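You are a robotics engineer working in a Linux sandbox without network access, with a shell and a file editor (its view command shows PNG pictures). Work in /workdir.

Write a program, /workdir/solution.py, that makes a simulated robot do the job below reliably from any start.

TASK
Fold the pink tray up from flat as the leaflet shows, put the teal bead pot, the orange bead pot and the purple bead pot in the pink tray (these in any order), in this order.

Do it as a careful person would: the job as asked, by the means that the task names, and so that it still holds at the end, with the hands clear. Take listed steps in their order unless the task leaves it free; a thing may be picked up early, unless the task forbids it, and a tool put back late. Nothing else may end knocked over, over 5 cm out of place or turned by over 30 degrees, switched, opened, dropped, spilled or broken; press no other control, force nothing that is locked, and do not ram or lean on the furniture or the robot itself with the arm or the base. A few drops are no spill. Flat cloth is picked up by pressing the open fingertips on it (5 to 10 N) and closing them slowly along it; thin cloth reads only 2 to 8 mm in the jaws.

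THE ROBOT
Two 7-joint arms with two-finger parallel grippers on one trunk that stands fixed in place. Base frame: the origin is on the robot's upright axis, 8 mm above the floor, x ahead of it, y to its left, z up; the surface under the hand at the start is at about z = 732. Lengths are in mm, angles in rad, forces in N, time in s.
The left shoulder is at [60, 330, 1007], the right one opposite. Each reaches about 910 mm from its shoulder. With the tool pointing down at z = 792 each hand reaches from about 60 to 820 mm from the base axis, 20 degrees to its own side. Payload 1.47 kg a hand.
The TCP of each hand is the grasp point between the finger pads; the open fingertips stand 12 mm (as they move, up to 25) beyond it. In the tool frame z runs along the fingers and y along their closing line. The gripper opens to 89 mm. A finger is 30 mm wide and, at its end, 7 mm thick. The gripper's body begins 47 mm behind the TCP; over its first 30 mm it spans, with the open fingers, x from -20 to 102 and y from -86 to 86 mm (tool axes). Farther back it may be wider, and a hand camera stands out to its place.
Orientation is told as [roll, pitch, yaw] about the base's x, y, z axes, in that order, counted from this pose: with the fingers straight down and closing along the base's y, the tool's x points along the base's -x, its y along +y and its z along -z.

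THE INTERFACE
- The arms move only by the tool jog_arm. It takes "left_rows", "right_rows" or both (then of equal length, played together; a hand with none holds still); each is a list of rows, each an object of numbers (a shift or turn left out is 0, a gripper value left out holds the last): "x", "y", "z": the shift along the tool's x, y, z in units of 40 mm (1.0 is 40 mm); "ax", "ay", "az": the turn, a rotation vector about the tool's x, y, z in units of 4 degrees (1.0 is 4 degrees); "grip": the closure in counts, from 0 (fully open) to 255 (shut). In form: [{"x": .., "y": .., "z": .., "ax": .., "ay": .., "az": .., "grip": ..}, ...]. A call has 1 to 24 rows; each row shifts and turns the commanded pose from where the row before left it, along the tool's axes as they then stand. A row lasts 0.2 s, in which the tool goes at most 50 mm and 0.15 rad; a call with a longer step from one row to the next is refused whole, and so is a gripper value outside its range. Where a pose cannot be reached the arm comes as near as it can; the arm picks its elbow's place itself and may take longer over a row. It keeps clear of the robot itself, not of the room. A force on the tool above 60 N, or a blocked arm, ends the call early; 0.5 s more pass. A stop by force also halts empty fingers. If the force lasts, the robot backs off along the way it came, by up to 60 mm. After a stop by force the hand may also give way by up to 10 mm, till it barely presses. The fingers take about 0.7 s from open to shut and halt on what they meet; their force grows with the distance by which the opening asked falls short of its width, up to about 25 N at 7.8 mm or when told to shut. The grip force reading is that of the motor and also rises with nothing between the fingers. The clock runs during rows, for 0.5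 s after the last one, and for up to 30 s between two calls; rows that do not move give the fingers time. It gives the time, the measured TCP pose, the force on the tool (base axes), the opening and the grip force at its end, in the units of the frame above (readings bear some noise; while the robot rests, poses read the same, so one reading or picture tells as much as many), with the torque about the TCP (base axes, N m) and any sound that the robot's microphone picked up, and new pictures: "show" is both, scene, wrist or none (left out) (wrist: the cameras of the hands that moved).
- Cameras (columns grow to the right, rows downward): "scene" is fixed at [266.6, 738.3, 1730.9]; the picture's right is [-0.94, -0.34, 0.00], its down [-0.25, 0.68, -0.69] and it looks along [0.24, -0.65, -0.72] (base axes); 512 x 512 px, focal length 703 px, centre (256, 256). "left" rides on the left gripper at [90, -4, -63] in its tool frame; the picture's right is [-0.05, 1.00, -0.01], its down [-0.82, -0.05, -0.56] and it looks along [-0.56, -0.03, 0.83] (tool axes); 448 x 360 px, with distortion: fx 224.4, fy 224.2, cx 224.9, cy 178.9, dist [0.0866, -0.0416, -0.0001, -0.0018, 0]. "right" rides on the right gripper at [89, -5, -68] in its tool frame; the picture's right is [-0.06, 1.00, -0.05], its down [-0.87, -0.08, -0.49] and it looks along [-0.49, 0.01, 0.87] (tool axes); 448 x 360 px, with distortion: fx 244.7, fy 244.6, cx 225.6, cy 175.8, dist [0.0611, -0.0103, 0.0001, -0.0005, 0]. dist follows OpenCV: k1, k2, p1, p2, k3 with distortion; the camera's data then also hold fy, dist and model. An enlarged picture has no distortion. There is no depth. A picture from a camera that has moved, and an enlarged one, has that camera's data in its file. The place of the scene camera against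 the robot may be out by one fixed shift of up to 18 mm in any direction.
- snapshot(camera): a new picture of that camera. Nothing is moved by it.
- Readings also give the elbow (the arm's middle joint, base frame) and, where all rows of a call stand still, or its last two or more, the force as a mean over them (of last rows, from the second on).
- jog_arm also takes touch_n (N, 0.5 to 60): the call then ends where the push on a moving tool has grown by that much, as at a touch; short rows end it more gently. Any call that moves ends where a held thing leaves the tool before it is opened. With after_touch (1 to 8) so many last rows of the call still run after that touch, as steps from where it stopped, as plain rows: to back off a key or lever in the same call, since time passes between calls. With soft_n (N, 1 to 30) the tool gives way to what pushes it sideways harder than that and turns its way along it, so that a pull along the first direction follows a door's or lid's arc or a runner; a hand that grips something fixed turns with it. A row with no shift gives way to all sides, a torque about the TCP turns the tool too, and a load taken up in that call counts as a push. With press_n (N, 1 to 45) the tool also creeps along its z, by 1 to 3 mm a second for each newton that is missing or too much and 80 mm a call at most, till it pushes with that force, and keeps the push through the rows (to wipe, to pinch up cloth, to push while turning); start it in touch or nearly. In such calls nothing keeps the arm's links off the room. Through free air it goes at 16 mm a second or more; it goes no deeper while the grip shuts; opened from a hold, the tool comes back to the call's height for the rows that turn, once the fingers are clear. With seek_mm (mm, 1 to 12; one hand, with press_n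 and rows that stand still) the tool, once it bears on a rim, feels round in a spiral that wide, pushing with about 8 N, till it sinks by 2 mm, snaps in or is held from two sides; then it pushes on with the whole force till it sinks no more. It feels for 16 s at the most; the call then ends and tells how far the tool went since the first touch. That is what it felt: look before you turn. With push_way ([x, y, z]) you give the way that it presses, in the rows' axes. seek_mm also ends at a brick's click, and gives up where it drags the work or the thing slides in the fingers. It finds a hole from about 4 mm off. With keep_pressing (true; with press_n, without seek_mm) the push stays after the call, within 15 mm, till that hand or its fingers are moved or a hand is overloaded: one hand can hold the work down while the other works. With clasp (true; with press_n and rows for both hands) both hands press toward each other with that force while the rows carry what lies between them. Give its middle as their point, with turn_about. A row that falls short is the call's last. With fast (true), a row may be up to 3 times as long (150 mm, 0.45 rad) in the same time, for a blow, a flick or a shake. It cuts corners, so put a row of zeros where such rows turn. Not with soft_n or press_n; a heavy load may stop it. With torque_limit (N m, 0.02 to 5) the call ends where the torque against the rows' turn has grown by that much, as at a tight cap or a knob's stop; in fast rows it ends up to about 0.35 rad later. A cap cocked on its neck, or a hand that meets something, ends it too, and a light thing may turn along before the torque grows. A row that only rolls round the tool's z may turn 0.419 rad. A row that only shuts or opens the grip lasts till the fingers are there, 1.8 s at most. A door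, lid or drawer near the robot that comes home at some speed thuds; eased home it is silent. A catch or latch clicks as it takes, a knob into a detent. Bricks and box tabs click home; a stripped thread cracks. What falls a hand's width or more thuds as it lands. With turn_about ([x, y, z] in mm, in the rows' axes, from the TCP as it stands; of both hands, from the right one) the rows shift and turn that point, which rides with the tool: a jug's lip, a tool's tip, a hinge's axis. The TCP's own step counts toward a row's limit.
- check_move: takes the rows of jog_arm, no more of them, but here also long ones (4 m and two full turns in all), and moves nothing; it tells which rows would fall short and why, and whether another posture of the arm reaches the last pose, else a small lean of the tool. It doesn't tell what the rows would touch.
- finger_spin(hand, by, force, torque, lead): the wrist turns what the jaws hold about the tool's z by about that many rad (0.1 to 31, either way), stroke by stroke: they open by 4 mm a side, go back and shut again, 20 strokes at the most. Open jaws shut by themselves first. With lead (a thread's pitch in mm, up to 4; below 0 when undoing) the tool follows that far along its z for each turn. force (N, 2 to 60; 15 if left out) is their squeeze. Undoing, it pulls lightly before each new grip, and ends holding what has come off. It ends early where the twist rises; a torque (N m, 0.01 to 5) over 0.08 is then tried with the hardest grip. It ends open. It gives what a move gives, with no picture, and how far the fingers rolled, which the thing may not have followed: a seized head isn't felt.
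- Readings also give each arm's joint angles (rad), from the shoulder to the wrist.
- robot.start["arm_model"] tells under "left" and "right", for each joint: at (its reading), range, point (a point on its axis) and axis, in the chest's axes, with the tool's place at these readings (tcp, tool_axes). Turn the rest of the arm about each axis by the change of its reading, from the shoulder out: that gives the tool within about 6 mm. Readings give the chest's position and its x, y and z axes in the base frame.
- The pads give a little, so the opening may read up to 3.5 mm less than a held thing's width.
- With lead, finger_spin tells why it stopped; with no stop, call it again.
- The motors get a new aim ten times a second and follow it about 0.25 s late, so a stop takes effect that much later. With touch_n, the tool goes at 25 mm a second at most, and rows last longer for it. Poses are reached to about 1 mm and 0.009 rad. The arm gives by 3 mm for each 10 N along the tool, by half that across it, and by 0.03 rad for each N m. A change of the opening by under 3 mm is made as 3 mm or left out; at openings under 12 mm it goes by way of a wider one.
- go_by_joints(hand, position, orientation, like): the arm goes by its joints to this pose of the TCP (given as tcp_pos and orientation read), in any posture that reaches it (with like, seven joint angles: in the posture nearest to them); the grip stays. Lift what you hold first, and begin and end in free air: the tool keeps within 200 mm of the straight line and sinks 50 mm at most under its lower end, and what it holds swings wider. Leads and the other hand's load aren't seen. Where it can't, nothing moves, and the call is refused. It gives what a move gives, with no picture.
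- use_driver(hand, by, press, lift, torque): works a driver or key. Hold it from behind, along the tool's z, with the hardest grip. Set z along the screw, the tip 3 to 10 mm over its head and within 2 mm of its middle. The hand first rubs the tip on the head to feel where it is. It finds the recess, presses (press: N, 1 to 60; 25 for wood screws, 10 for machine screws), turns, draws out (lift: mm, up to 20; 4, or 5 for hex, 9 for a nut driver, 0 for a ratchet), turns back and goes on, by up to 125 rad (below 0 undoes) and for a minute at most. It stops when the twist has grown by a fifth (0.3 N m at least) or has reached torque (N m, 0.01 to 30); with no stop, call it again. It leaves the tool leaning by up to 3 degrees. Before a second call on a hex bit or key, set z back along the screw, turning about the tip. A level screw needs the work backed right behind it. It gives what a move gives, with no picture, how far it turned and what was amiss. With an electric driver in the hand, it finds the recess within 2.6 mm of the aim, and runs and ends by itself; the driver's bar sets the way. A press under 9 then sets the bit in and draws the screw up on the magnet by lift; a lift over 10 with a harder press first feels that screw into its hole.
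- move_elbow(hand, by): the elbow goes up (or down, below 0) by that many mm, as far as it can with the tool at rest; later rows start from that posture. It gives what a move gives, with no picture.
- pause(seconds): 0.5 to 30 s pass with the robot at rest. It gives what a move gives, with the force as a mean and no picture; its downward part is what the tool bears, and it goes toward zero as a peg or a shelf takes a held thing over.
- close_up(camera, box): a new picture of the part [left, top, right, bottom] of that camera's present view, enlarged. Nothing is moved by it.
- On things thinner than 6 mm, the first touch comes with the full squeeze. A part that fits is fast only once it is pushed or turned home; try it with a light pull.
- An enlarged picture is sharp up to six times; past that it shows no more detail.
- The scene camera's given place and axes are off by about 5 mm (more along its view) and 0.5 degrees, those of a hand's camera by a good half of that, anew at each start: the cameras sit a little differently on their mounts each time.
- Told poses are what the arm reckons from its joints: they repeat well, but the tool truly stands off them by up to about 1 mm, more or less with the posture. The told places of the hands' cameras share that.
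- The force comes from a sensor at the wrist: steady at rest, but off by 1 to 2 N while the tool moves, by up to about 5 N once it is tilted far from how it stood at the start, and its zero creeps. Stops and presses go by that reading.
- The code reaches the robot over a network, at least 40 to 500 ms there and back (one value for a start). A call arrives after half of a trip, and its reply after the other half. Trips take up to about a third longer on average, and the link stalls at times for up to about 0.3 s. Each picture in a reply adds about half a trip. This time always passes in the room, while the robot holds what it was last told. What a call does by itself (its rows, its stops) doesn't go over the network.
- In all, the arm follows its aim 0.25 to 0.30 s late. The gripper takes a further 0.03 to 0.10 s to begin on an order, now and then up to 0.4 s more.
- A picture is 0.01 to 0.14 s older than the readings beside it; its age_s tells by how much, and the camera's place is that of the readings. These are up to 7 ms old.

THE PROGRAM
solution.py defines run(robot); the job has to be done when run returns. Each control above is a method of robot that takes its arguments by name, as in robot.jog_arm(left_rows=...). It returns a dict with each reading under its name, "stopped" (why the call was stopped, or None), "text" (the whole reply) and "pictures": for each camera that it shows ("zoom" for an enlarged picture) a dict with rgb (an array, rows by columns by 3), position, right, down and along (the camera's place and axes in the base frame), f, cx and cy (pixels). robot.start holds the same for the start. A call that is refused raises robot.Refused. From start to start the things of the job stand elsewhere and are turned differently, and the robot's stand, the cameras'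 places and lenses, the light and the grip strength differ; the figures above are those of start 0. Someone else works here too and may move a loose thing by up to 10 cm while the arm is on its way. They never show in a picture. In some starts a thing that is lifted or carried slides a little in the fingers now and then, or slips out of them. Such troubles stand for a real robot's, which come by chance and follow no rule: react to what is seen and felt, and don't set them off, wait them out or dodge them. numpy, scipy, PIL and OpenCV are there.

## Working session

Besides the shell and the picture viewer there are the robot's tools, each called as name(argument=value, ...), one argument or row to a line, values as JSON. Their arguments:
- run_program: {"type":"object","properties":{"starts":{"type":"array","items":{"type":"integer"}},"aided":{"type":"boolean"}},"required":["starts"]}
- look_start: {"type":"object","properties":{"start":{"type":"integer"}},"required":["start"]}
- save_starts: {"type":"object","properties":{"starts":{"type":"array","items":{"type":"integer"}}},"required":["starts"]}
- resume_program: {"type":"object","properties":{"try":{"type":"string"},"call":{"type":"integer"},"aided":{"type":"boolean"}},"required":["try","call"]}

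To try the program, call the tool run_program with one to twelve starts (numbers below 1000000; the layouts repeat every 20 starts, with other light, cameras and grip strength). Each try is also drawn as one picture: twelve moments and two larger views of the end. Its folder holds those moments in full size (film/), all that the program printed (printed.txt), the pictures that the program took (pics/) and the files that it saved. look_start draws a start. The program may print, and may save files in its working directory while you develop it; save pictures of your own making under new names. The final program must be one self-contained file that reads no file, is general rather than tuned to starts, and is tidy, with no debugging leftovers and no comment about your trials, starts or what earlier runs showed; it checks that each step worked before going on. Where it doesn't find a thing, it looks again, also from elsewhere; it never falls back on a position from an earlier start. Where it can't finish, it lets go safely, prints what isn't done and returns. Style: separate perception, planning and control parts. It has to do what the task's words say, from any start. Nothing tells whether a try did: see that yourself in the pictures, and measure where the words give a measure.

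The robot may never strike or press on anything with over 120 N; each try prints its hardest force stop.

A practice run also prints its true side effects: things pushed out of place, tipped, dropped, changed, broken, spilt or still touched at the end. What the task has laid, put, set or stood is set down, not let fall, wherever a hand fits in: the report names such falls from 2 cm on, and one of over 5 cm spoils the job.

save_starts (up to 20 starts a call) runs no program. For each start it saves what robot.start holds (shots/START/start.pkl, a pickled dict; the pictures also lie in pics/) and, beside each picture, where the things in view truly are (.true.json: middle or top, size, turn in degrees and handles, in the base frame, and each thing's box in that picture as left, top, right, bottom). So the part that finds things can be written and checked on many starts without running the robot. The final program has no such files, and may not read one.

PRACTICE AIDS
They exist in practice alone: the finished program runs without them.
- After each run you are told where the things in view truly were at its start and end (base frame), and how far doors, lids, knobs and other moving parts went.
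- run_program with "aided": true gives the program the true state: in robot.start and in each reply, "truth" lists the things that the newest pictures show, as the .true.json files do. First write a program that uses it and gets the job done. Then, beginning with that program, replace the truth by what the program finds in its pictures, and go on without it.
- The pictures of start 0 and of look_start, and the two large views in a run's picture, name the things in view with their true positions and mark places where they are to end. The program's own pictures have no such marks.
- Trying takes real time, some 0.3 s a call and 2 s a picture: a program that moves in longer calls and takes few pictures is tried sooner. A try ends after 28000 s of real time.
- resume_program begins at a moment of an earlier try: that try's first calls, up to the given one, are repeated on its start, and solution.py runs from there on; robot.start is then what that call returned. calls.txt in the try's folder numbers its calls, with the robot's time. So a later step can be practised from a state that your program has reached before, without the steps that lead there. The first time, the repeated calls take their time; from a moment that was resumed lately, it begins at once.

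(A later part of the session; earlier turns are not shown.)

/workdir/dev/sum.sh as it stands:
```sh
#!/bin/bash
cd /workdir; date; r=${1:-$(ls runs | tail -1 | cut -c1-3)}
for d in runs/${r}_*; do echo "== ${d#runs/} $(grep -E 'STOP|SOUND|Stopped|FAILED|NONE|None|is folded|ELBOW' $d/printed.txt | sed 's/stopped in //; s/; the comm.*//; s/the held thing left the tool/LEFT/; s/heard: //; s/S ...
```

run_program(
  starts=[137,179,157,178,145,148,155,151,141,156],
  aided=true,
)

```text
start 137: the program ran to its end; ended at 629 s after 365 calls; force stops 0; side effects: none; picture: runs/069_start137/film.png
truly, at the start (base frame, mm): pink tray middle [453.0, 103.0, 749.0], turned -117.0 degrees; bead pot middle [568.0, -278.0, 778.0], turned -58.0 degrees; pink tray inside top [457.0, 101.0, 750.0], turned -117.0 degrees; bead pot middle [512.0, -238.0, 778.0], turned 17.0 degrees; bead pot middle [449.0, -166.0, 778.0], turned -163.0 degrees; glue bottle middle [494.0, -417.0, 836.0], turned 107.0 degrees; pink tray front wall middle [380.0, 140.0, 749.0], turned to -0.0 degrees (shut 90.0, open 0.0); pink tray left outer wall middle [507.0, 209.0, 749.0], turned to 0.0 degrees (shut 90.0, open 0.0); pink tray left front ear middle [435.0, 245.0, 749.0], turned to -0.0 degrees (shut 90.0, open 0.0); pink tray back wall middle [526.0, 66.0, 749.0], turned to -0.0 degrees (shut 90.0, open 0.0); pink tray left wall top middle [518.0, 232.0, 749.0], turned to -0.0 degrees (shut 90.0, open 0.0); pot board middle [510.0, -231.0, 754.0], turned 48.0 degrees; pink tray left back ear middle [578.0, 173.0, 749.0], turned to 0.0 degrees (shut 90.0, open 0.0); pink tray left inner wall middle [529.0, 254.0, 749.0], turned to -0.0 degrees (shut 90.0, open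 0.0); pink tray right outer wall middle [400.0, -3.0, 749.0], turned to 0.0 degrees (shut 90.0, open 0.0); pink tray right front ear middle [328.0, 33.0, 749.0], turned to -0.0 degrees (shut 90.0, open 0.0)
truly, at the end (base frame, mm): pink tray middle [437.0, 123.0, 749.0], turned -92.0 degrees; bead pot middle [437.0, 69.0, 768.0], turned -60.0 degrees; pink tray inside top [441.0, 123.0, 750.0], turned -92.0 degrees; bead pot middle [437.0, 123.0, 768.0], turned -14.0 degrees; bead pot middle [439.0, 177.0, 768.0], turned -165.0 degrees; pink tray left wall top middle [440.0, 217.0, 795.0], turned to 89.3 degrees (shut 90.0, open 0.0); pink tray right wall top middle [433.0, 30.0, 795.0], turned to 88.7 degrees (shut 90.0, open 0.0); pink tray left outer wall middle [440.0, 219.0, 773.0], turned to 89.4 degrees (shut 90.0, open 0.0); pink tray right outer wall middle [433.0, 28.0, 773.0], turned to 89.4 degrees (shut 90.0, open 0.0); pink tray right inner wall middle [433.0, 32.0, 773.0], turned to 91.8 degrees (shut 90.0, open 0.0); pink tray left inner wall middle [440.0, 214.0, 773.0], turned to 89.8 degrees (shut 90.0, open 0.0); pink tray right back ear middle [467.0, 29.0, 771.0], turned to 89.5 degrees (shut 90.0, open 0.0); pink tray left back ear middle [474.0, 216.0, 771.0], turned to 89.5 degrees (shut 90.0, open 0.0); pink tray left front ear middle [407.0, 218.0, 771.0], turned to 89.5 degrees (shut 90.0, open 0.0); pink tray right front ear middle [400.0, 31.0, 771.0], turned to 89.5 degrees (shut 90.0, open 0.0); pink tray back wall middle [496.0, 121.0, 772.0], turned to 89.2 degrees (shut 90.0, open 0.0)
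truly, parts that move: pink tray front wall turns from 90 (shut) to 0 (open) degrees: -0 at the start, -0 to 135.8 on the way, 89.2 at the end; pink tray left outer wall turns from 90 (shut) to 0 (open) degrees: 0 at the start, 0 to 90.6 on the way, 89.4 at the end; pink tray left front ear turns from 90 (shut) to 0 (open) degrees: -0 at the start, -0.2 to 118.9 on the way, 89.5 at the end; pink tray back wall turns from 90 (shut) to 0 (open) degrees: -0 at the start, -0 to 136.4 on the way, 89.2 at the end; pink tray left wall top turns from 90 (shut) to 0 (open) degrees: -0 at the start, -0 to 101.3 on the way, 89.3 at the end; pink tray left back ear turns from 90 (shut) to 0 (open) degrees: 0 at the start, -0.3 to 119.6 on the way, 89.5 at the end; pink tray left inner wall turns from 90 (shut) to 0 (open) degrees: -0 at the start, -0 to 106.6 on the way, 89.8 at the end; pink tray right outer wall turns from 90 (shut) to 0 (open) degrees: 0 at the start, 0 to 90.6 on the way, 89.4 at the end

start 179: the program ran to its end; ended at 733 s after 365 calls; force stops 0; side effects: none; picture: runs/069_start179/film.png
truly, at the start (base frame, mm): pink tray middle [566.0, 123.0, 748.0], turned -67.0 degrees; bead pot middle [467.0, -221.0, 779.0], turned -77.0 degrees; pink tray inside top [570.0, 125.0, 749.0], turned -67.0 degrees; bead pot middle [468.0, -125.0, 779.0], turned 110.0 degrees; bead pot middle [465.0, -52.0, 779.0], turned -130.0 degrees; spray bottle middle [601.0, -382.0, 882.0], turned -170.0 degrees; pot board middle [467.0, -139.0, 754.0], turned 4.0 degrees; bottle of distilled water middle [453.0, -412.0, 843.0], turned 151.0 degrees; pink tray left front ear middle [447.0, 202.0, 748.0], turned to -0.0 degrees (shut 90.0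, open 0.0); pink tray front wall middle [491.0, 91.0, 748.0], turned to -0.0 degrees (shut 90.0, open 0.0); pink tray right front ear middle [539.0, -17.0, 748.0], turned to -0.0 degrees (shut 90.0, open 0.0); pink tray left outer wall middle [520.0, 233.0, 748.0], turned to 0.0 degrees (shut 90.0, open 0.0); pink tray left wall top middle [510.0, 256.0, 748.0], turned to -0.0 degrees (shut 90.0, open 0.0); pink tray right inner wall middle [632.0, -33.0, 748.0], turned to -0.0 degrees (shut 90.0, open 0.0); pink tray left inner wall middle [501.0, 279.0, 748.0], turned to -0.0 degrees (shut 90.0, open 0.0); pink tray right wall top middle [622.0, -10.0, 748.0], turned to -0.0 degrees (shut 90.0, open 0.0)
truly, at the end (base frame, mm): pink tray middle [474.0, 152.0, 748.0], turned -89.0 degrees; bead pot middle [474.0, 99.0, 768.0], turned -76.0 degrees; pink tray inside top [478.0, 152.0, 749.0], turned -89.0 degrees; bead pot middle [473.0, 152.0, 768.0], turned 111.0 degrees; bead pot middle [471.0, 205.0, 768.0], turned -130.0 degrees; pink tray right wall top middle [476.0, 58.0, 794.0], turned to 89.7 degrees (shut 90.0, open 0.0); pink tray left wall top middle [472.0, 246.0, 794.0], turned to 88.7 degrees (shut 90.0, open 0.0); pink tray right outer wall middle [476.0, 56.0, 771.0], turned to 89.4 degrees (shut 90.0, open 0.0); pink tray left outer wall middle [472.0, 248.0, 771.0], turned to 89.4 degrees (shut 90.0, open 0.0); pink tray right inner wall middle [476.0, 60.0, 772.0], turned to 90.8 degrees (shut 90.0, open 0.0); pink tray left inner wall middle [472.0, 243.0, 772.0], turned to 90.4 degrees (shut 90.0, open 0.0); pink tray right front ear middle [443.0, 58.0, 770.0], turned to 89.5 degrees (shut 90.0, open 0.0); pink tray right back ear middle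 [510.0, 59.0, 770.0], turned to 89.5 degrees (shut 90.0, open 0.0); pink tray left back ear middle [505.0, 246.0, 770.0], turned to 89.5 degrees (shut 90.0, open 0.0); pink tray left front ear middle [438.0, 245.0, 770.0], turned to 89.5 degrees (shut 90.0, open 0.0); pink tray front wall middle [415.0, 151.0, 771.0], turned to 89.1 degrees (shut 90.0, open 0.0)
truly, parts that move: pink tray left front ear turns from 90 (shut) to 0 (open) degrees: -0 at the start, -0.3 to 121.2 on the way, 89.5 at the end; pink tray front wall turns from 90 (shut) to 0 (open) degrees: -0 at the start, -0 to 135.5 on the way, 89.1 at the end; pink tray right front ear turns from 90 (shut) to 0 (open) degrees: -0 at the start, -0.1 to 121.3 on the way, 89.5 at the end; pink tray left outer wall turns from 90 (shut) to 0 (open) degrees: 0 at the start, 0 to 90.6 on the way, 89.4 at the end; pink tray left wall top turns from 90 (shut) to 0 (open) degrees: -0 at the start, -0 to 101.3 on the way, 88.7 at the end; pink tray right inner wall turns from 90 (shut) to 0 (open) degrees: -0 at the start, -0 to 106.5 on the way, 90.8 at the end; pink tray left inner wall turns from 90 (shut) to 0 (open) degrees: -0 at the start, -0 to 106.7 on the way, 90.4 at the end; pink tray right wall top turns from 90 (shut) to 0 (open) degrees: -0 at the start, -0 to 100.5 on the way, 89.7 at the end

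start 157: the program ran to its end; ended at 622 s after 379 calls; force stops 0; side effects: none; picture: runs/069_start157/film.png
truly, at the start (base frame, mm): pink tray middle [453.0, 103.0, 749.0], turned -117.0 degrees; bead pot middle [568.0, -278.0, 778.0], turned -58.0 degrees; pink tray inside top [457.0, 101.0, 750.0], turned -117.0 degrees; bead pot middle [512.0, -238.0, 778.0], turned 17.0 degrees; bead pot middle [449.0, -166.0, 778.0], turned -163.0 degrees; pink tray front wall middle [380.0, 140.0, 749.0], turned to -0.0 degrees (shut 90.0, open 0.0); pink tray left outer wall middle [507.0, 209.0, 749.0], turned to 0.0 degrees (shut 90.0, open 0.0); pink tray back wall middle [526.0, 66.0, 749.0], turned to -0.0 degrees (shut 90.0, open 0.0); pink tray left front ear middle [435.0, 245.0, 749.0], turned to -0.0 degrees (shut 90.0, open 0.0); pink tray left wall top middle [518.0, 232.0, 749.0], turned to -0.0 degrees (shut 90.0, open 0.0); pot board middle [510.0, -231.0, 754.0], turned 48.0 degrees; glue bottle middle [494.0, -417.0, 836.0], turned 107.0 degrees; pink tray left back ear middle [578.0, 173.0, 749.0], turned to 0.0 degrees (shut 90.0, open 0.0); pink tray right outer wall middle [400.0, -3.0, 749.0], turned to 0.0 degrees (shut 90.0, open 0.0); pink tray left inner wall middle [529.0, 254.0, 749.0], turned to -0.0 degrees (shut 90.0, open 0.0); pink tray right front ear middle [328.0, 33.0, 749.0], turned to -0.0 degrees (shut 90.0, open 0.0)
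truly, at the end (base frame, mm): pink tray middle [443.0, 142.0, 749.0], turned -92.0 degrees; bead pot middle [442.0, 90.0, 768.0], turned -60.0 degrees; pink tray inside top [447.0, 142.0, 750.0], turned -92.0 degrees; bead pot middle [444.0, 144.0, 768.0], turned -14.0 degrees; bead pot middle [445.0, 198.0, 768.0], turned -165.0 degrees; pink tray right wall top middle [440.0, 49.0, 795.0], turned to 90.1 degrees (shut 90.0, open 0.0); pink tray left wall top middle [446.0, 236.0, 795.0], turned to 89.1 degrees (shut 90.0, open 0.0); pink tray right outer wall middle [439.0, 46.0, 773.0], turned to 89.5 degrees (shut 90.0, open 0.0); pink tray left outer wall middle [446.0, 238.0, 773.0], turned to 89.4 degrees (shut 90.0, open 0.0); pink tray right inner wall middle [440.0, 51.0, 773.0], turned to 90.5 degrees (shut 90.0, open 0.0); pink tray left inner wall middle [446.0, 233.0, 773.0], turned to 90.0 degrees (shut 90.0, open 0.0); pink tray right back ear middle [472.0, 48.0, 771.0], turned to 89.5 degrees (shut 90.0, open 0.0); pink tray right front ear middle [407.0, 50.0, 771.0], turned to 89.5 degrees (shut 90.0, open 0.0); pink tray left back ear middle [479.0, 235.0, 771.0], turned to 89.5 degrees (shut 90.0, open 0.0); pink tray left front ear middle [413.0, 237.0, 771.0], turned to 89.5 degrees (shut 90.0, open 0.0); pink tray back wall middle [501.0, 140.0, 772.0], turned to 90.7 degrees (shut 90.0, open 0.0)
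truly, parts that move: pink tray front wall turns from 90 (shut) to 0 (open) degrees: -0 at the start, -0 to 135.2 on the way, 90.7 at the end; pink tray left outer wall turns from 90 (shut) to 0 (open) degrees: 0 at the start, 0 to 90.6 on the way, 89.4 at the end; pink tray back wall turns from 90 (shut) to 0 (open) degrees: -0 at the start, -0 to 136.3 on the way, 90.7 at the end; pink tray left front ear turns from 90 (shut) to 0 (open) degrees: -0 at the start, -0.1 to 117.3 on the way, 89.5 at the end; pink tray left wall top turns from 90 (shut) to 0 (open) degrees: -0 at the start, -0 to 102.7 on the way, 89.1 at the end; pink tray left back ear turns from 90 (shut) to 0 (open) degrees: 0 at the start, -0.3 to 119.8 on the way, 89.5 at the end; pink tray right outer wall turns from 90 (shut) to 0 (open) degrees: 0 at the start, 0 to 90.5 on the way, 89.5 at the end; pink tray left inner wall turns from 90 (shut) to 0 (open) degrees: -0 at the start, -0 to 105.8 on the way, 90 at the end

start 178: the program ran to its end; ended at 761 s after 400 calls; force stops 0; side effects: none; picture: runs/069_start178/film.png
truly, at the start (base frame, mm): pink tray middle [473.0, 53.0, 737.0], turned 112.0 degrees; bead pot middle [297.0, -184.0, 764.0], turned -74.0 degrees; pink tray inside top [469.0, 51.0, 738.0], turned 112.0 degrees; bead pot middle [390.0, -173.0, 764.0], turned 0.0 degrees; bead pot middle [468.0, -189.0, 764.0], turned 10.0 degrees; pot board middle [390.0, -179.0, 741.0], turned -93.0 degrees; pink tray right outer wall middle [427.0, 163.0, 737.0], turned to 0.0 degrees (shut 90.0, open 0.0); pink tray right wall top middle [418.0, 186.0, 737.0], turned to -0.0 degrees (shut 90.0, open 0.0); pink tray right front ear middle [501.0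, 193.0, 737.0], turned to -0.0 degrees (shut 90.0, open 0.0); pink tray right back ear middle [353.0, 132.0, 737.0], turned to -0.0 degrees (shut 90.0, open 0.0); pink tray front wall middle [548.0, 84.0, 737.0], turned to -0.0 degrees (shut 90.0, open 0.0); pink tray back wall middle [397.0, 22.0, 737.0], turned to -0.0 degrees (shut 90.0, open 0.0); pink tray right inner wall middle [408.0, 209.0, 737.0], turned to -0.0 degrees (shut 90.0, open 0.0); pink tray left back ear middle [444.0, -88.0, 737.0], turned to 0.0 degrees (shut 90.0, open 0.0); gift tray leaflet middle [703.0, 184.0, 868.0], turned -89.0 degrees; pink tray left inner wall middle [537.0, -104.0, 737.0], turned to -0.0 degrees (shut 90.0, open 0.0)
truly, at the end (base frame, mm): pink tray middle [421.0, 117.0, 737.0], turned 90.0 degrees; bead pot middle [421.0, 117.0, 755.0], turned -75.0 degrees; pink tray inside top [417.0, 117.0, 738.0], turned 90.0 degrees; bead pot middle [420.0, 170.0, 755.0], turned -29.0 degrees; bead pot middle [421.0, 62.0, 755.0], turned 9.0 degrees; pink tray left wall top middle [421.0, 23.0, 783.0], turned to 88.8 degrees (shut 90.0, open 0.0); pink tray right wall top middle [421.0, 211.0, 783.0], turned to 89.2 degrees (shut 90.0, open 0.0); pink tray left outer wall middle [421.0, 21.0, 760.0], turned to 89.4 degrees (shut 90.0, open 0.0); pink tray left inner wall middle [421.0, 25.0, 760.0], turned to 91.8 degrees (shut 90.0, open 0.0); pink tray right outer wall middle [421.0, 213.0, 760.0], turned to 89.4 degrees (shut 90.0, open 0.0); pink tray right inner wall middle [421.0, 208.0, 760.0], turned to 89.9 degrees (shut 90.0, open 0.0); pink tray left back ear middle [387.0, 23.0, 758.0], turned to 89.5 degrees (shut 90.0, open 0.0); pink tray left front ear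 middle [454.0, 23.0, 758.0], turned to 89.5 degrees (shut 90.0, open 0.0); pink tray right back ear middle [388.0, 211.0, 758.0], turned to 89.5 degrees (shut 90.0, open 0.0); pink tray right front ear middle [455.0, 210.0, 758.0], turned to 89.5 degrees (shut 90.0, open 0.0); pink tray back wall middle [362.0, 117.0, 760.0], turned to 89.2 degrees (shut 90.0, open 0.0)
truly, parts that move: pink tray right outer wall turns from 90 (shut) to 0 (open) degrees: 0 at the start, 0 to 90.6 on the way, 89.4 at the end; pink tray right wall top turns from 90 (shut) to 0 (open) degrees: -0 at the start, -0 to 98.9 on the way, 89.2 at the end; pink tray right front ear turns from 90 (shut) to 0 (open) degrees: -0 at the start, -0.2 to 117.7 on the way, 89.5 at the end; pink tray right back ear turns from 90 (shut) to 0 (open) degrees: -0 at the start, -0 to 119.7 on the way, 89.5 at the end; pink tray front wall turns from 90 (shut) to 0 (open) degrees: -0 at the start, -0 to 136.3 on the way, 89.2 at the end; pink tray back wall turns from 90 (shut) to 0 (open) degrees: -0 at the start, -0 to 135.7 on the way, 89.2 at the end; pink tray right inner wall turns from 90 (shut) to 0 (open) degrees: -0 at the start, -0 to 105.5 on the way, 89.9 at the end; pink tray left back ear turns from 90 (shut) to 0 (open) degrees: 0 at the start, -0.1 to 120.2 on the way, 89.5 at the end

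start 145: the program ran to its end; ended at 593 s after 358 calls; force stops 0; side effects: none; picture: runs/069_start145/film.png
truly, at the start (base frame, mm): pink tray middle [430.0, 145.0, 750.0], turned -62.0 degrees; bead pot middle [317.0, -108.0, 778.0], turned -174.0 degrees; pink tray inside top [434.0, 147.0, 751.0], turned -62.0 degrees; bead pot middle [363.0, -156.0, 778.0], turned -101.0 degrees; bead pot middle [436.0, -188.0, 778.0], turned 134.0 degrees; pot board middle [371.0, -148.0, 755.0], turned -127.0 degrees; pink tray back wall middle [502.0, 184.0, 750.0], turned to -0.0 degrees (shut 90.0, open 0.0); pink tray left outer wall middle [374.0, 250.0, 750.0], turned to 0.0 degrees (shut 90.0, open 0.0); pink tray front wall middle [359.0, 106.0, 750.0], turned to -0.0 degrees (shut 90.0, open 0.0); pink tray left back ear middle [444.0, 288.0, 750.0], turned to 0.0 degrees (shut 90.0, open 0.0); pink tray left wall top middle [362.0, 272.0, 750.0], turned to -0.0 degrees (shut 90.0, open 0.0); pink tray left front ear middle [304.0, 212.0, 750.0], turned to -0.0 degrees (shut 90.0, open 0.0); pink tray left inner wall middle [350.0, 294.0, 750.0], turned to -0.0 degrees (shut 90.0, open 0.0); pink tray right outer wall middle [487.0, 40.0, 750.0], turned to 0.0 degrees (shut 90.0, open 0.0); pink tray right back ear middle [557.0, 79.0, 750.0], turned to -0.0 degrees (shut 90.0, open 0.0); pink tray right wall top middle [499.0, 18.0, 750.0], turned to -0.0 degrees (shut 90.0, open 0.0)
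truly, at the end (base frame, mm): pink tray middle [430.0, 184.0, 750.0], turned -89.0 degrees; bead pot middle [429.0, 238.0, 768.0], turned 173.0 degrees; pink tray inside top [434.0, 184.0, 751.0], turned -89.0 degrees; bead pot middle [431.0, 184.0, 768.0], turned -114.0 degrees; bead pot middle [430.0, 130.0, 768.0], turned 135.0 degrees; pink tray right wall top middle [432.0, 90.0, 796.0], turned to 89.6 degrees (shut 90.0, open 0.0); pink tray left wall top middle [428.0, 278.0, 796.0], turned to 89.2 degrees (shut 90.0, open 0.0); pink tray right outer wall middle [432.0, 88.0, 773.0], turned to 89.4 degrees (shut 90.0, open 0.0); pink tray left outer wall middle [428.0, 280.0, 773.0], turned to 89.4 degrees (shut 90.0, open 0.0); pink tray right inner wall middle [432.0, 93.0, 773.0], turned to 90.9 degrees (shut 90.0, open 0.0); pink tray left inner wall middle [428.0, 275.0, 773.0], turned to 89.9 degrees (shut 90.0, open 0.0); pink tray right back ear middle [466.0, 91.0, 772.0], turned to 89.5 degrees (shut 90.0, open 0.0); pink tray right front ear middle [399.0, 90.0, 772.0], turned to 89.5 degrees (shut 90.0, open 0.0); pink tray left back ear middle [462.0, 278.0, 772.0], turned to 89.5 degrees (shut 90.0, open 0.0); pink tray left front ear middle [395.0, 277.0, 772.0], turned to 89.5 degrees (shut 90.0, open 0.0); pink tray back wall middle [489.0, 185.0, 773.0], turned to 89.1 degrees (shut 90.0, open 0.0)
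truly, parts that move: pink tray back wall turns from 90 (shut) to 0 (open) degrees: -0 at the start, -0 to 136.3 on the way, 89.1 at the end; pink tray left outer wall turns from 90 (shut) to 0 (open) degrees: 0 at the start, 0 to 90.6 on the way, 89.4 at the end; pink tray front wall turns from 90 (shut) to 0 (open) degrees: -0 at the start, -0 to 135.9 on the way, 89.1 at the end; pink tray left back ear turns from 90 (shut) to 0 (open) degrees: 0 at the start, -0.3 to 119 on the way, 89.5 at the end; pink tray left wall top turns from 90 (shut) to 0 (open) degrees: -0 at the start, -0 to 101.6 on the way, 89.2 at the end; pink tray left front ear turns from 90 (shut) to 0 (open) degrees: -0 at the start, -0.1 to 119 on the way, 89.5 at the end; pink tray left inner wall turns from 90 (shut) to 0 (open) degrees: -0 at the start, -0 to 105.4 on the way, 89.9 at the end; pink tray right outer wall turns from 90 (shut) to 0 (open) degrees: 0 at the start, 0 to 90.5 on the way, 89.4 at the end

start 148: the program ran to its end; ended at 689 s after 359 calls; force stops 0; side effects: none; picture: runs/069_start148/film.png
truly, at the start (base frame, mm): pink tray middle [440.0, 89.0, 743.0], turned -105.0 degrees; bead pot middle [417.0, -173.0, 773.0], turned -101.0 degrees; pink tray inside top [444.0, 88.0, 744.0], turned -105.0 degrees; bead pot middle [421.0, -241.0, 773.0], turned -143.0 degrees; bead pot middle [405.0, -318.0, 773.0], turned 119.0 degrees; pot board middle [409.0, -246.0, 749.0], turned -179.0 degrees; pink tray front wall middle [361.0, 110.0, 743.0], turned to -0.0 degrees (shut 90.0, open 0.0); pink tray right inner wall middle [397.0, -74.0, 743.0], turned to -0.0 degrees (shut 90.0, open 0.0); pink tray right front ear middle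 [332.0, -5.0, 743.0], turned to -0.0 degrees (shut 90.0, open 0.0); pink tray right wall top middle [403.0, -50.0, 743.0], turned to -0.0 degrees (shut 90.0, open 0.0); pink tray right outer wall middle [409.0, -26.0, 743.0], turned to 0.0 degrees (shut 90.0, open 0.0); pink tray back wall middle [519.0, 68.0, 743.0], turned to -0.0 degrees (shut 90.0, open 0.0); pink tray left front ear middle [394.0, 225.0, 743.0], turned to -0.0 degrees (shut 90.0, open 0.0); pink tray right back ear middle [487.0, -46.0, 743.0], turned to -0.0 degrees (shut 90.0, open 0.0); pink tray left outer wall middle [471.0, 204.0, 743.0], turned to 0.0 degrees (shut 90.0, open 0.0); pink tray left wall top middle [477.0, 229.0, 743.0], turned to -0.0 degrees (shut 90.0, open 0.0)
truly, at the end (base frame, mm): pink tray middle [423.0, 131.0, 743.0], turned -90.0 degrees; bead pot middle [422.0, 185.0, 763.0], turned -101.0 degrees; pink tray inside top [427.0, 131.0, 744.0], turned -90.0 degrees; bead pot middle [424.0, 133.0, 763.0], turned -143.0 degrees; bead pot middle [425.0, 78.0, 763.0], turned 118.0 degrees; pink tray right wall top middle [423.0, 38.0, 789.0], turned to 90.9 degrees (shut 90.0, open 0.0); pink tray left wall top middle [424.0, 225.0, 790.0], turned to 88.8 degrees (shut 90.0, open 0.0); pink tray right outer wall middle [423.0, 35.0, 767.0], turned to 89.4 degrees (shut 90.0, open 0.0); pink tray right inner wall middle [423.0, 40.0, 767.0], turned to 89.6 degrees (shut 90.0, open 0.0); pink tray left outer wall middle [424.0, 227.0, 767.0], turned to 89.4 degrees (shut 90.0, open 0.0); pink tray left inner wall middle [424.0, 222.0, 767.0], turned to 90.3 degrees (shut 90.0, open 0.0); pink tray right front ear middle [389.0, 38.0, 765.0], turned to 89.5 degrees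 (shut 90.0, open 0.0); pink tray right back ear middle [456.0, 37.0, 765.0], turned to 89.5 degrees (shut 90.0, open 0.0); pink tray left front ear middle [390.0, 225.0, 765.0], turned to 89.5 degrees (shut 90.0, open 0.0); pink tray left back ear middle [457.0, 225.0, 765.0], turned to 89.5 degrees (shut 90.0, open 0.0); pink tray front wall middle [364.0, 132.0, 767.0], turned to 89.2 degrees (shut 90.0, open 0.0)
truly, parts that move: pink tray front wall turns from 90 (shut) to 0 (open) degrees: -0 at the start, -0 to 135.5 on the way, 89.2 at the end; pink tray right inner wall turns from 90 (shut) to 0 (open) degrees: -0 at the start, -0 to 105.7 on the way, 89.6 at the end; pink tray right front ear turns from 90 (shut) to 0 (open) degrees: -0 at the start, -0.1 to 122.2 on the way, 89.5 at the end; pink tray right wall top turns from 90 (shut) to 0 (open) degrees: -0 at the start, -0 to 101.6 on the way, 90.9 at the end; pink tray right outer wall turns from 90 (shut) to 0 (open) degrees: 0 at the start, 0 to 90.5 on the way, 89.4 at the end; pink tray back wall turns from 90 (shut) to 0 (open) degrees: -0 at the start, -0 to 136.3 on the way, 90.3 at the end; pink tray left front ear turns from 90 (shut) to 0 (open) degrees: -0 at the start, -0.1 to 116.1 on the way, 89.5 at the end; pink tray right back ear turns from 90 (shut) to 0 (open) degrees: -0 at the start, -0.2 to 122.2 on the way, 89.5 at the end

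start 155: the program ran to its end; ended at 324 s after 182 calls; force stops 0; side effects: none; picture: runs/069_start155/film.png
truly, at the start (base frame, mm): pink tray middle [478.0, 138.0, 734.0], turned -155.0 degrees; bead pot middle [429.0, -146.0, 764.0], turned 132.0 degrees; pink tray inside top [480.0, 134.0, 735.0], turned -155.0 degrees; bead pot middle [508.0, -124.0, 764.0], turned -163.0 degrees; bead pot middle [585.0, -83.0, 764.0], turned 0.0 degrees; glue bottle middle [510.0, -292.0, 821.0], turned 88.0 degrees; pink tray front wall middle [443.0, 211.0, 734.0], turned to -0.0 degrees (shut 90.0, open 0.0); pink tray right front ear middle [337.0, 159.0, 734.0], turned to -0.0 degrees (shut 90.0, open 0.0); pot board middle [500.0, -118.0, 740.0], turned -72.0 degrees; pink tray right outer wall middle [371.0, 87.0, 734.0], turned to 0.0 degrees (shut 90.0, open 0.0); bottle of distilled water middle [655.0, -220.0, 829.0], turned 67.0 degrees; pink tray right wall top middle [348.0, 76.0, 734.0], turned to -0.0 degrees (shut 90.0, open 0.0); pink tray left front ear middle [552.0, 261.0, 734.0], turned to -0.0 degrees (shut 90.0, open 0.0); pink tray back wall middle [513.0, 64.0, 734.0], turned to -0.0 degrees (shut 90.0, open 0.0); pink tray right inner wall middle [325.0, 65.0, 734.0], turned to -0.0 degrees (shut 90.0, open 0.0); pink tray left outer wall middle [586.0, 188.0, 734.0], turned to 0.0 degrees (shut 90.0, open 0.0)
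truly, at the end (base frame, mm): pink tray middle [441.0, 216.0, 735.0], turned -91.0 degrees; bead pot middle [429.0, -146.0, 764.0], turned 132.0 degrees; pink tray inside top [445.0, 215.0, 736.0], turned -91.0 degrees; bead pot middle [508.0, -124.0, 764.0], turned -163.0 degrees; bead pot middle [585.0, -83.0, 764.0], turned 0.0 degrees; pink tray left back ear middle [486.0, 315.0, 763.0], turned to 73.7 degrees (shut 90.0, open 0.0); pink tray back wall middle [508.0, 214.0, 757.0], turned to 70.8 degrees (shut 90.0, open 0.0); pink tray right inner wall middle [438.0, 46.0, 735.0], turned to 0.8 degrees (shut 90.0, open 0.0); pink tray right wall top middle [439.0, 71.0, 735.0], turned to 0.6 degrees (shut 90.0, open 0.0); pot board middle [500.0, -118.0, 740.0], turned -72.0 degrees; pink tray left outer wall middle [444.0, 334.0, 735.0], turned to 0.8 degrees (shut 90.0, open 0.0); pink tray left front ear middle [398.0, 316.0, 764.0], turned to 76.1 degrees (shut 90.0, open 0.0); pink tray right outer wall middle [439.0, 97.0, 735.0], turned to -0.6 degrees (shut 90.0, open 0.0); pink tray right back ear middle [482.0, 115.0, 763.0], turned to 76.0 degrees (shut 90.0, open 0.0); pink tray right front ear middle [394.0, 116.0, 765.0], turned to 74.3 degrees (shut 90.0, open 0.0); pink tray left wall top middle [444.0, 360.0, 735.0], turned to 1.3 degrees (shut 90.0, open 0.0)
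truly, parts that move: pink tray front wall turns from 90 (shut) to 0 (open) degrees: -0 at the start, -0 to 135.6 on the way, 64.9 at the end; pink tray right front ear turns from 90 (shut) to 0 (open) degrees: -0 at the start, -0.1 to 120.7 on the way, 74.3 at the end; pink tray right outer wall turns from 90 (shut) to 0 (open) degrees: 0 at the start, -0.6 to 13.6 on the way, -0.6 at the end; pink tray right wall top turns from 90 (shut) to 0 (open) degrees: -0 at the start, -0 to 7.9 on the way, 0.6 at the end; pink tray left front ear turns from 90 (shut) to 0 (open) degrees: -0 at the start, -0.1 to 120.8 on the way, 76.1 at the end; pink tray back wall turns from 90 (shut) to 0 (open) degrees: -0 at the start, -0 to 136.2 on the way, 70.8 at the end; pink tray right inner wall turns from 90 (shut) to 0 (open) degrees: -0 at the start, -0 to 7.1 on the way, 0.8 at the end; pink tray left outer wall turns from 90 (shut) to 0 (open) degrees: 0 at the start, 0 to 3.3 on the way, 0.8 at the end

start 151: the program ran to its end; ended at 627 s after 358 calls; force stops 0; side effects: none; picture: runs/069_start151/film.png
truly, at the start (base frame, mm): pink tray middle [445.0, 198.0, 733.0], turned -85.0 degrees; bead pot middle [393.0, -86.0, 763.0], turned -40.0 degrees; pink tray inside top [449.0, 198.0, 734.0], turned -85.0 degrees; bead pot middle [446.0, -138.0, 763.0], turned 85.0 degrees; bead pot middle [517.0, -174.0, 763.0], turned 85.0 degrees; pot board middle [453.0, -138.0, 738.0], turned -127.0 degrees; pink tray front wall middle [364.0, 191.0, 733.0], turned to -0.0 degrees (shut 90.0, open 0.0); pink tray right outer wall middle [456.0, 79.0, 733.0], turned to 0.0 degrees (shut 90.0, open 0.0); pink tray back wall middle [527.0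, 205.0, 733.0], turned to -0.0 degrees (shut 90.0, open 0.0); pink tray right front ear middle [376.0, 72.0, 733.0], turned to -0.0 degrees (shut 90.0, open 0.0); pink tray right wall top middle [458.0, 54.0, 733.0], turned to -0.0 degrees (shut 90.0, open 0.0); pink tray right back ear middle [535.0, 87.0, 733.0], turned to -0.0 degrees (shut 90.0, open 0.0); pink tray left outer wall middle [435.0, 316.0, 733.0], turned to 0.0 degrees (shut 90.0, open 0.0); pink tray right inner wall middle [460.0, 29.0, 733.0], turned to -0.0 degrees (shut 90.0, open 0.0); pink tray left front ear middle [355.0, 309.0, 733.0], turned to -0.0 degrees (shut 90.0, open 0.0); pink tray left wall top middle [433.0, 342.0, 733.0], turned to -0.0 degrees (shut 90.0, open 0.0)
truly, at the end (base frame, mm): pink tray middle [432.0, 184.0, 733.0], turned -88.0 degrees; bead pot middle [430.0, 238.0, 752.0], turned -53.0 degrees; pink tray inside top [436.0, 184.0, 734.0], turned -88.0 degrees; bead pot middle [431.0, 183.0, 752.0], turned 72.0 degrees; bead pot middle [434.0, 129.0, 752.0], turned 86.0 degrees; pink tray left wall top middle [429.0, 278.0, 779.0], turned to 89.0 degrees (shut 90.0, open 0.0); pink tray right wall top middle [435.0, 90.0, 779.0], turned to 89.4 degrees (shut 90.0, open 0.0); pink tray left outer wall middle [429.0, 280.0, 756.0], turned to 89.4 degrees (shut 90.0, open 0.0); pink tray right outer wall middle [435.0, 88.0, 756.0], turned to 89.4 degrees (shut 90.0, open 0.0); pink tray left inner wall middle [429.0, 275.0, 756.0], turned to 90.1 degrees (shut 90.0, open 0.0); pink tray right inner wall middle [435.0, 93.0, 756.0], turned to 91.2 degrees (shut 90.0, open 0.0); pink tray left front ear middle [395.0, 277.0, 754.0], turned to 89.5 degrees (shut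 90.0, open 0.0); pink tray left back ear middle [462.0, 279.0, 755.0], turned to 89.5 degrees (shut 90.0, open 0.0); pink tray right front ear middle [402.0, 90.0, 754.0], turned to 89.5 degrees (shut 90.0, open 0.0); pink tray right back ear middle [468.0, 92.0, 755.0], turned to 89.5 degrees (shut 90.0, open 0.0); pink tray front wall middle [373.0, 182.0, 756.0], turned to 89.4 degrees (shut 90.0, open 0.0)
truly, parts that move: pink tray front wall turns from 90 (shut) to 0 (open) degrees: -0 at the start, -0 to 135.5 on the way, 89.4 at the end; pink tray right outer wall turns from 90 (shut) to 0 (open) degrees: 0 at the start, 0 to 90.6 on the way, 89.4 at the end; pink tray back wall turns from 90 (shut) to 0 (open) degrees: -0 at the start, -0 to 136.1 on the way, 89.3 at the end; pink tray right front ear turns from 90 (shut) to 0 (open) degrees: -0 at the start, -0 to 119.5 on the way, 89.5 at the end; pink tray right wall top turns from 90 (shut) to 0 (open) degrees: -0 at the start, -0 to 100.9 on the way, 89.4 at the end; pink tray right back ear turns from 90 (shut) to 0 (open) degrees: -0 at the start, -0.1 to 118.9 on the way, 89.5 at the end; pink tray left outer wall turns from 90 (shut) to 0 (open) degrees: 0 at the start, 0 to 90.6 on the way, 89.4 at the end; pink tray right inner wall turns from 90 (shut) to 0 (open) degrees: -0 at the start, -0 to 96.9 on the way, 91.2 at the end

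start 141: the program ran to its end; ended at 775 s after 416 calls; force stops 0; side effects: none; picture: runs/069_start141/film.png
truly, at the start (base frame, mm): pink tray middle [429.0, 90.0, 742.0], turned -109.0 degrees; bead pot middle [452.0, -106.0, 771.0], turned 94.0 degrees; pink tray inside top [433.0, 89.0, 743.0], turned -109.0 degrees; bead pot middle [434.0, -187.0, 771.0], turned 171.0 degrees; bead pot middle [454.0, -258.0, 770.0], turned -139.0 degrees; pot board middle [448.0, -185.0, 748.0], turned -177.0 degrees; pink tray right inner wall middle [373.0, -70.0, 742.0], turned to 0.0 degrees (shut 90.0, open 0.0); pink tray right wall top middle [381.0, -46.0, 742.0], turned to 0.0 degrees (shut 90.0, open 0.0); pink tray left outer wall middle [469.0, 202.0, 742.0], turned to -0.0 degrees (shut 90.0, open 0.0); pink tray left front ear middle [393.0, 229.0, 742.0], turned to -0.0 degrees (shut 90.0, open 0.0); pink tray left wall top middle [477.0, 226.0, 742.0], turned to 0.0 degrees (shut 90.0, open 0.0); gift tray leaflet middle [671.0, 170.0, 874.0], turned -95.0 degrees; pink tray right outer wall middle [389.0, -22.0, 742.0], turned to -0.1 degrees (shut 90.0, open 0.0); pink tray front wall middle [352.0, 117.0, 742.0], turned to -0.0 degrees (shut 90.0, open 0.0); pink tray left inner wall middle [485.0, 249.0, 742.0], turned to 0.0 degrees (shut 90.0, open 0.0); pink tray left back ear middle [544.0, 175.0, 742.0], turned to 0.0 degrees (shut 90.0, open 0.0)
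truly, at the end (base frame, mm): pink tray middle [384.0, 170.0, 742.0], turned -90.0 degrees; bead pot middle [387.0, 223.0, 759.0], turned 94.0 degrees; pink tray inside top [388.0, 170.0, 743.0], turned -90.0 degrees; bead pot middle [385.0, 167.0, 759.0], turned 171.0 degrees; bead pot middle [384.0, 114.0, 759.0], turned -139.0 degrees; pink tray right wall top middle [384.0, 76.0, 788.0], turned to 88.8 degrees (shut 90.0, open 0.0); pink tray left wall top middle [385.0, 264.0, 788.0], turned to 88.5 degrees (shut 90.0, open 0.0); pink tray right outer wall middle [384.0, 74.0, 765.0], turned to 89.4 degrees (shut 90.0, open 0.0); pink tray left outer wall middle [385.0, 266.0, 765.0], turned to 89.4 degrees (shut 90.0, open 0.0); pink tray right inner wall middle [384.0, 78.0, 766.0], turned to 91.8 degrees (shut 90.0, open 0.0); pink tray left inner wall middle [385.0, 261.0, 766.0], turned to 90.6 degrees (shut 90.0, open 0.0); pink tray right back ear middle [417.0, 76.0, 764.0], turned to 89.5 degrees (shut 90.0, open 0.0); pink tray right front ear middle [350.0, 76.0, 764.0], turned to 89.5 degrees (shut 90.0, open 0.0); pink tray left back ear middle [418.0, 263.0, 764.0], turned to 89.5 degrees (shut 90.0, open 0.0); pink tray left front ear middle [351.0, 264.0, 764.0], turned to 89.5 degrees (shut 90.0, open 0.0); pink tray back wall middle [443.0, 169.0, 765.0], turned to 89.1 degrees (shut 90.0, open 0.0)
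truly, parts that move: pink tray right inner wall turns from 90 (shut) to 0 (open) degrees: 0 at the start, 0 to 105.3 on the way, 91.8 at the end; pink tray right wall top turns from 90 (shut) to 0 (open) degrees: 0 at the start, -0.1 to 98.7 on the way, 88.8 at the end; pink tray left outer wall turns from 90 (shut) to 0 (open) degrees: -0 at the start, -0 to 90.6 on the way, 89.4 at the end; pink tray left front ear turns from 90 (shut) to 0 (open) degrees: -0 at the start, -0.3 to 119.3 on the way, 89.5 at the end; pink tray left wall top turns from 90 (shut) to 0 (open) degrees: 0 at the start, 0 to 102.7 on the way, 88.5 at the end; pink tray right outer wall turns from 90 (shut) to 0 (open) degrees: -0.1 at the start, -0.1 to 90.5 on the way, 89.4 at the end; pink tray front wall turns from 90 (shut) to 0 (open) degrees: -0 at the start, -0 to 135.6 on the way, 89.1 at the end; pink tray left inner wall turns from 90 (shut) to 0 (open) degrees: 0 at the start, 0 to 106.1 on the way, 90.6 at the end

start 156: the program ran to its end; ended at 877 s after 458 calls; force stops 0; side effects: none; picture: runs/069_start156/film.png
truly, at the start (base frame, mm): pink tray middle [614.0, 21.0, 741.0], turned -115.0 degrees; bead pot middle [545.0, -324.0, 769.0], turned -20.0 degrees; pink tray inside top [618.0, 19.0, 742.0], turned -115.0 degrees; bead pot middle [523.0, -244.0, 770.0], turned 79.0 degrees; bead pot middle [531.0, -166.0, 771.0], turned -35.0 degrees; pink tray front wall middle [540.0, 55.0, 741.0], turned to -0.0 degrees (shut 90.0, open 0.0); pot board middle [536.0, -242.0, 747.0], turned 4.0 degrees; pink tray left front ear middle [591.0, 162.0, 741.0], turned to 0.0 degrees (shut 90.0, open 0.0); pink tray right front ear middle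 [492.0, -54.0, 741.0], turned to -0.0 degrees (shut 90.0, open 0.0); pink tray right inner wall middle [543.0, -133.0, 741.0], turned to 0.0 degrees (shut 90.0, open 0.0); pink tray right wall top middle [554.0, -110.0, 741.0], turned to -0.0 degrees (shut 90.0, open 0.0); pink tray left outer wall middle [664.0, 129.0, 741.0], turned to 0.0 degrees (shut 90.0, open 0.0); pink tray right outer wall middle [564.0, -87.0, 741.0], turned to -0.0 degrees (shut 90.0, open 0.0); pink tray left wall top middle [674.0, 152.0, 741.0], turned to 0.0 degrees (shut 90.0, open 0.0); pink tray left inner wall middle [685.0, 175.0, 741.0], turned to 0.0 degrees (shut 90.0, open 0.0); pink tray right back ear middle [637.0, -120.0, 741.0], turned to -0.0 degrees (shut 90.0, open 0.0)
truly, at the end (base frame, mm): pink tray middle [510.0, 125.0, 741.0], turned -90.0 degrees; bead pot middle [509.0, 70.0, 759.0], turned -18.0 degrees; pink tray inside top [514.0, 125.0, 742.0], turned -90.0 degrees; bead pot middle [512.0, 126.0, 759.0], turned 80.0 degrees; bead pot middle [507.0, 179.0, 759.0], turned -34.0 degrees; pink tray left wall top middle [511.0, 219.0, 787.0], turned to 88.8 degrees (shut 90.0, open 0.0); pink tray right wall top middle [510.0, 31.0, 787.0], turned to 89.1 degrees (shut 90.0, open 0.0); pink tray left outer wall middle [511.0, 221.0, 764.0], turned to 89.4 degrees (shut 90.0, open 0.0); pink tray right outer wall middle [510.0, 29.0, 764.0], turned to 89.4 degrees (shut 90.0, open 0.0); pink tray left inner wall middle [511.0, 216.0, 765.0], turned to 90.3 degrees (shut 90.0, open 0.0); pink tray right inner wall middle [510.0, 34.0, 765.0], turned to 91.5 degrees (shut 90.0, open 0.0); pink tray left front ear middle [477.0, 219.0, 763.0], turned to 89.5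 degrees (shut 90.0, open 0.0); pink tray right front ear middle [476.0, 32.0, 763.0], turned to 89.5 degrees (shut 90.0, open 0.0); pink tray left back ear middle [544.0, 218.0, 763.0], turned to 89.5 degrees (shut 90.0, open 0.0); pink tray right back ear middle [543.0, 31.0, 763.0], turned to 89.5 degrees (shut 90.0, open 0.0); pink tray front wall middle [451.0, 125.0, 764.0], turned to 89.3 degrees (shut 90.0, open 0.0)
truly, parts that move: pink tray front wall turns from 90 (shut) to 0 (open) degrees: -0 at the start, -0 to 135.5 on the way, 89.3 at the end; pink tray left front ear turns from 90 (shut) to 0 (open) degrees: 0 at the start, -0.1 to 120.2 on the way, 89.5 at the end; pink tray right front ear turns from 90 (shut) to 0 (open) degrees: -0 at the start, -0.1 to 119.3 on the way, 89.5 at the end; pink tray right inner wall turns from 90 (shut) to 0 (open) degrees: 0 at the start, 0 to 106.9 on the way, 91.5 at the end; pink tray right wall top turns from 90 (shut) to 0 (open) degrees: -0 at the start, -0.1 to 99.8 on the way, 89.1 at the end; pink tray left outer wall turns from 90 (shut) to 0 (open) degrees: 0 at the start, 0 to 90.6 on the way, 89.4 at the end; pink tray right outer wall turns from 90 (shut) to 0 (open) degrees: -0 at the start, -0 to 90.6 on the way, 89.4 at the end; pink tray left wall top turns from 90 (shut) to 0 (open) degrees: 0 at the start, 0 to 92.1 on the way, 88.8 at the end
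```

```bash
cd /workdir && dev/sum.sh; grep -v '^ *$' runs/069_start155/printed.txt | tail -12 | cut -c1-200; tail -12 runs/069_start155/calls.txt
```

```text
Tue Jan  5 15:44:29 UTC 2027
== 069_start137 252 cc|279 cc|OK|ELBOW (-437, 1)| pg1 tw5 ro2 pk3
== 069_start141 303 cc|331 cc|OK|ELBOW (-406, 1)| pg1 tw5 ro2 pk3
== 069_start145 245 cc|272 cc|OK|ELBOW (-386, 1)| pg1 tw5 ro2 pk3
== 069_start148 246 cc|273 cc|OK|ELBOW (-419, 1)| pg1 tw5 ro2 pk3
== 069_start151 178 the right forearm leant on something, up to 15 N|245 cc|272 cc|OK|ELBOW (-406, 178)| pg1 tw5 ro2 pk3
== 069_start155 STOP 179 row 20 (right hand): the arm was blocked|179 the right forearm leant on something, up to 68 N|Stopped: a move row 20 (right hand): the arm was blocked|ELBOW (-397, 179)| pg1 tw4 ro0 pk0
== 069_start156 345 cc|372 cc|OK|ELBOW (-404, 279)| pg1 tw5 ro2 pk3
== 069_start157 266 cc|293 cc|OK|ELBOW (-456, 1)| pg1 tw5 ro3 pk3
== 069_start178 287 cc|314 cc|OK|ELBOW (-382, 1)| pg1 tw5 ro2 pk3
== 069_start179 79 right hand out of reach, approached as far as the arm can: row 5 (r|251 cc|278 cc|OK|ELBOW (-365, 184)| pg1 tw5 ro2 pk3
147 fold_ears -1
147 take_wall 1 6
   149 see [450.9 194.8  -1. ] 1.00 wn87 wf65 | err[-1.1  0.8  0. ] efL74 enL77 wf65 wn86
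   154 grip 1 2.1 
   162 see [450.3 194.4  -1.1] 1.00 wn71 enR-0 efR0 | err[ 0.3 -0.6 -0.1] efL74 enL76 wf86 wn70
   172 see [450.1 194.6  -1. ] 1.00 wn66 enR52 efR86 | err[ 0.1  0.6 -0. ] efL74 efR76 enL76 enR75 wf86 wn65
172 raise_end -1
   174 see [450.1 194.8  -1. ] 1.00 oR-2 | err[0.1 0.8 0. ] efL74 efR76 enL76 enR75 wf86 wn65
  STOP 179 stopped in row 20 (right hand): the arm was blocked; the commanded pose is now the measure
  SOUND 179 the right forearm leant on something, up to 68 N
Stopped: a move stopped in row 20 (right hand): the arm was blocked; the commanded pose is now the measured one. Not done: raise the right end; raise the left end; roll the ends over and lock them; pu
ELBOW (-397, 179)
171 302.6 s jog_arm
172 302.8 s snapshot
173 304.1 s jog_arm
174 304.3 s snapshot
175 305.5 s jog_arm
176 311.0 s go_by_joints
177 312.1 s jog_arm
178 314.2 s jog_arm
179 320.2 s jog_arm
180 321.6 s jog_arm
181 322.7 s jog_arm
182 323.9 s jog_arm
```

View /workdir/runs/069_start155/film.png

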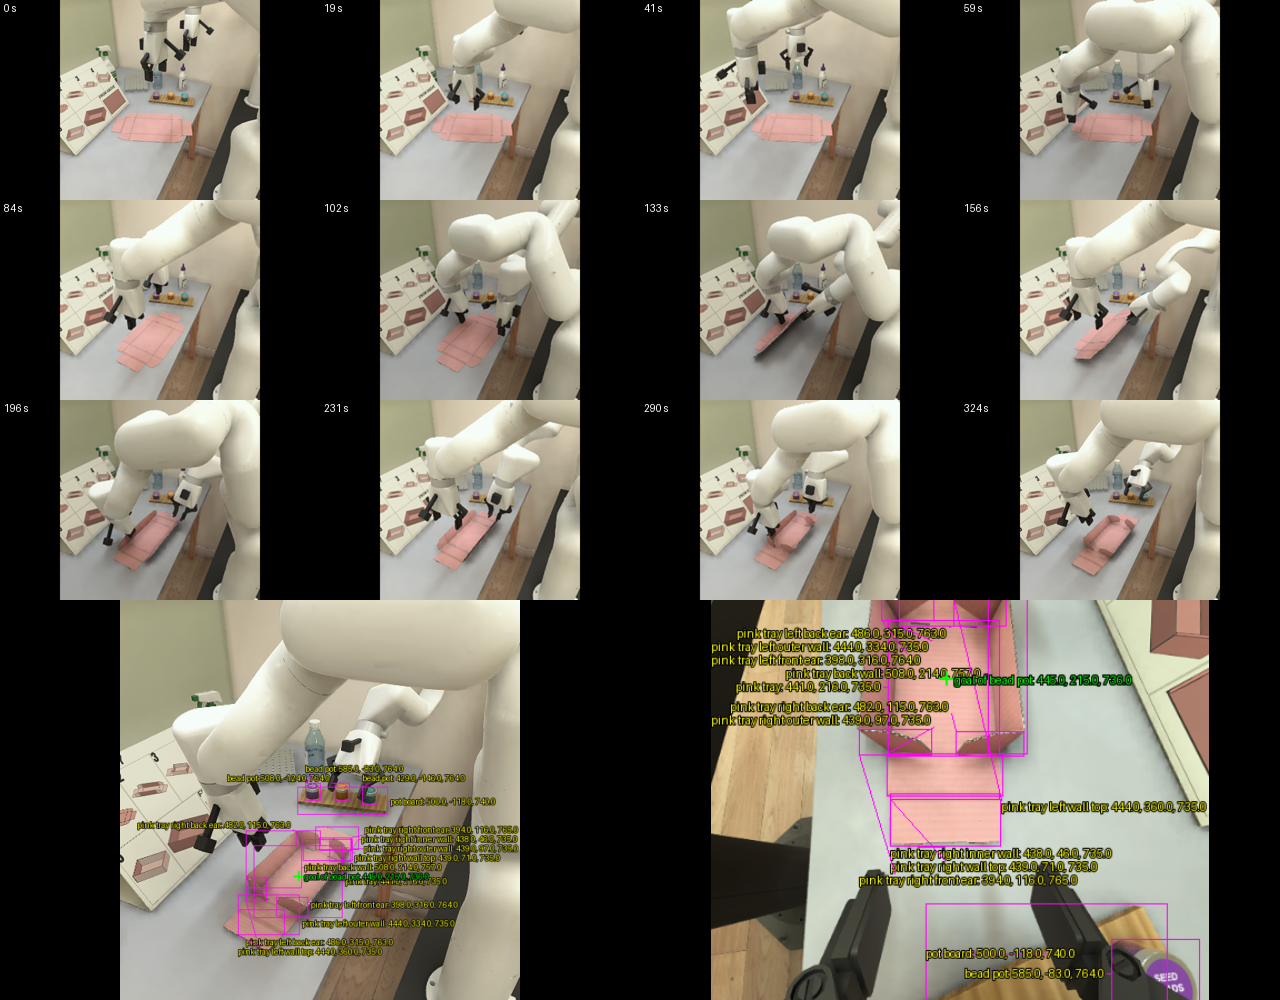

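```bash
cd /workdir && cat dev/kin.py; grep -n "raise_end -1" -A3 runs/069_start151/printed.txt runs/063_start135/printed.txt runs/063_start131/printed.txt | cut -c1-140; grep -B6 -A3 "out of reach" runs/069_start179/printed.txt | cut -c1-140
```

```text
import pickle,glob,numpy as np
exec(''.join(open(f).read() for f in sorted(glob.glob('/workdir/src/*.py'))))
Rot=Rotation
np.set_printoptions(precision=2,suppress=True,linewidth=200)
src=open('/workdir/dev/lib0.py').read(); exec(src[src.index('class Kin'):src.index('def _joints')])
S0=pickle.load(open('/workdir/shots/0/start.pkl','rb')); K={h:Kin(S0,NAME[h]) for h in HANDS}
runs/069_start151/printed.txt:41:171 raise_end -1
runs/069_start151/printed.txt-42-   173 see [428.8 204.1   1.9] 1.00 oR-0 | err[-0.2 -0.9 -0.1] efL74 efR75 enL76 enR74 wf86 wn64
runs/069_start151/printed.txt-43-  SOUND 178 the right forearm leant on something, up to 15 N
runs/069_start151/printed.txt-44-   184 see [429.1 204.7   2.1] 1.00 oR40 | err[ 0.1 -0.3  0.1] efL74 efR81 enL76 enR74 wf86 wn64
--
runs/063_start135/printed.txt:41:172 raise_end -1
runs/063_start135/printed.txt-42-   174 see [453.7 183.7  -1.5] 1.00 oR-0 | err[-0.3  0.7  0.5] efL75 efR76 enL76 enR75 wf86 wn64
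runs/063_start135/printed.txt-43-   185 see [453.8 184.6  -1.4] 0.99 oR39 | err[-0.2  1.6  0.6] efL75 efR82 enL76 enR75 wf86 wn64
runs/063_start135/printed.txt-44-185 raise_end 1
--
runs/063_start131/printed.txt:41:171 raise_end -1
runs/063_start131/printed.txt-42-   173 see [408.4 191.1   2.6] 1.00 oR-1 | err[-0.6 -0.9  0.6] efL74 efR74 enL76 enR74 wf86 wn64
runs/063_start131/printed.txt-43-   184 see [408.6 191.9   2.6] 0.99 oR38 | err[-0.4 -0.1  0.6] efL74 efR81 enL76 enR74 wf86 wn64
runs/063_start131/printed.txt-44-184 raise_end 1
   54 see [499.2 233.9   1.4] 1.00  | err[ 0.2 -0.1 -0.6] 
54 turn_page
   60 see [498.5 231.1   1.6] 1.00  | err[-0.5 -2.9 -0.4] 
   63 feel_level 1 6.5 
   66 feel_level -1 6.3 
   77 see [510.3 232.9   1.7] 0.98 p29 | err[-7.7 -2.1 -0.3] wf29
  SOUND 79 right hand out of reach, approached as far as the arm can: row 5 (row 5: the arm would mee
   83 grip -1 1.9 
89 crease_wall -1 90 105
91 take_wall 1 22
```

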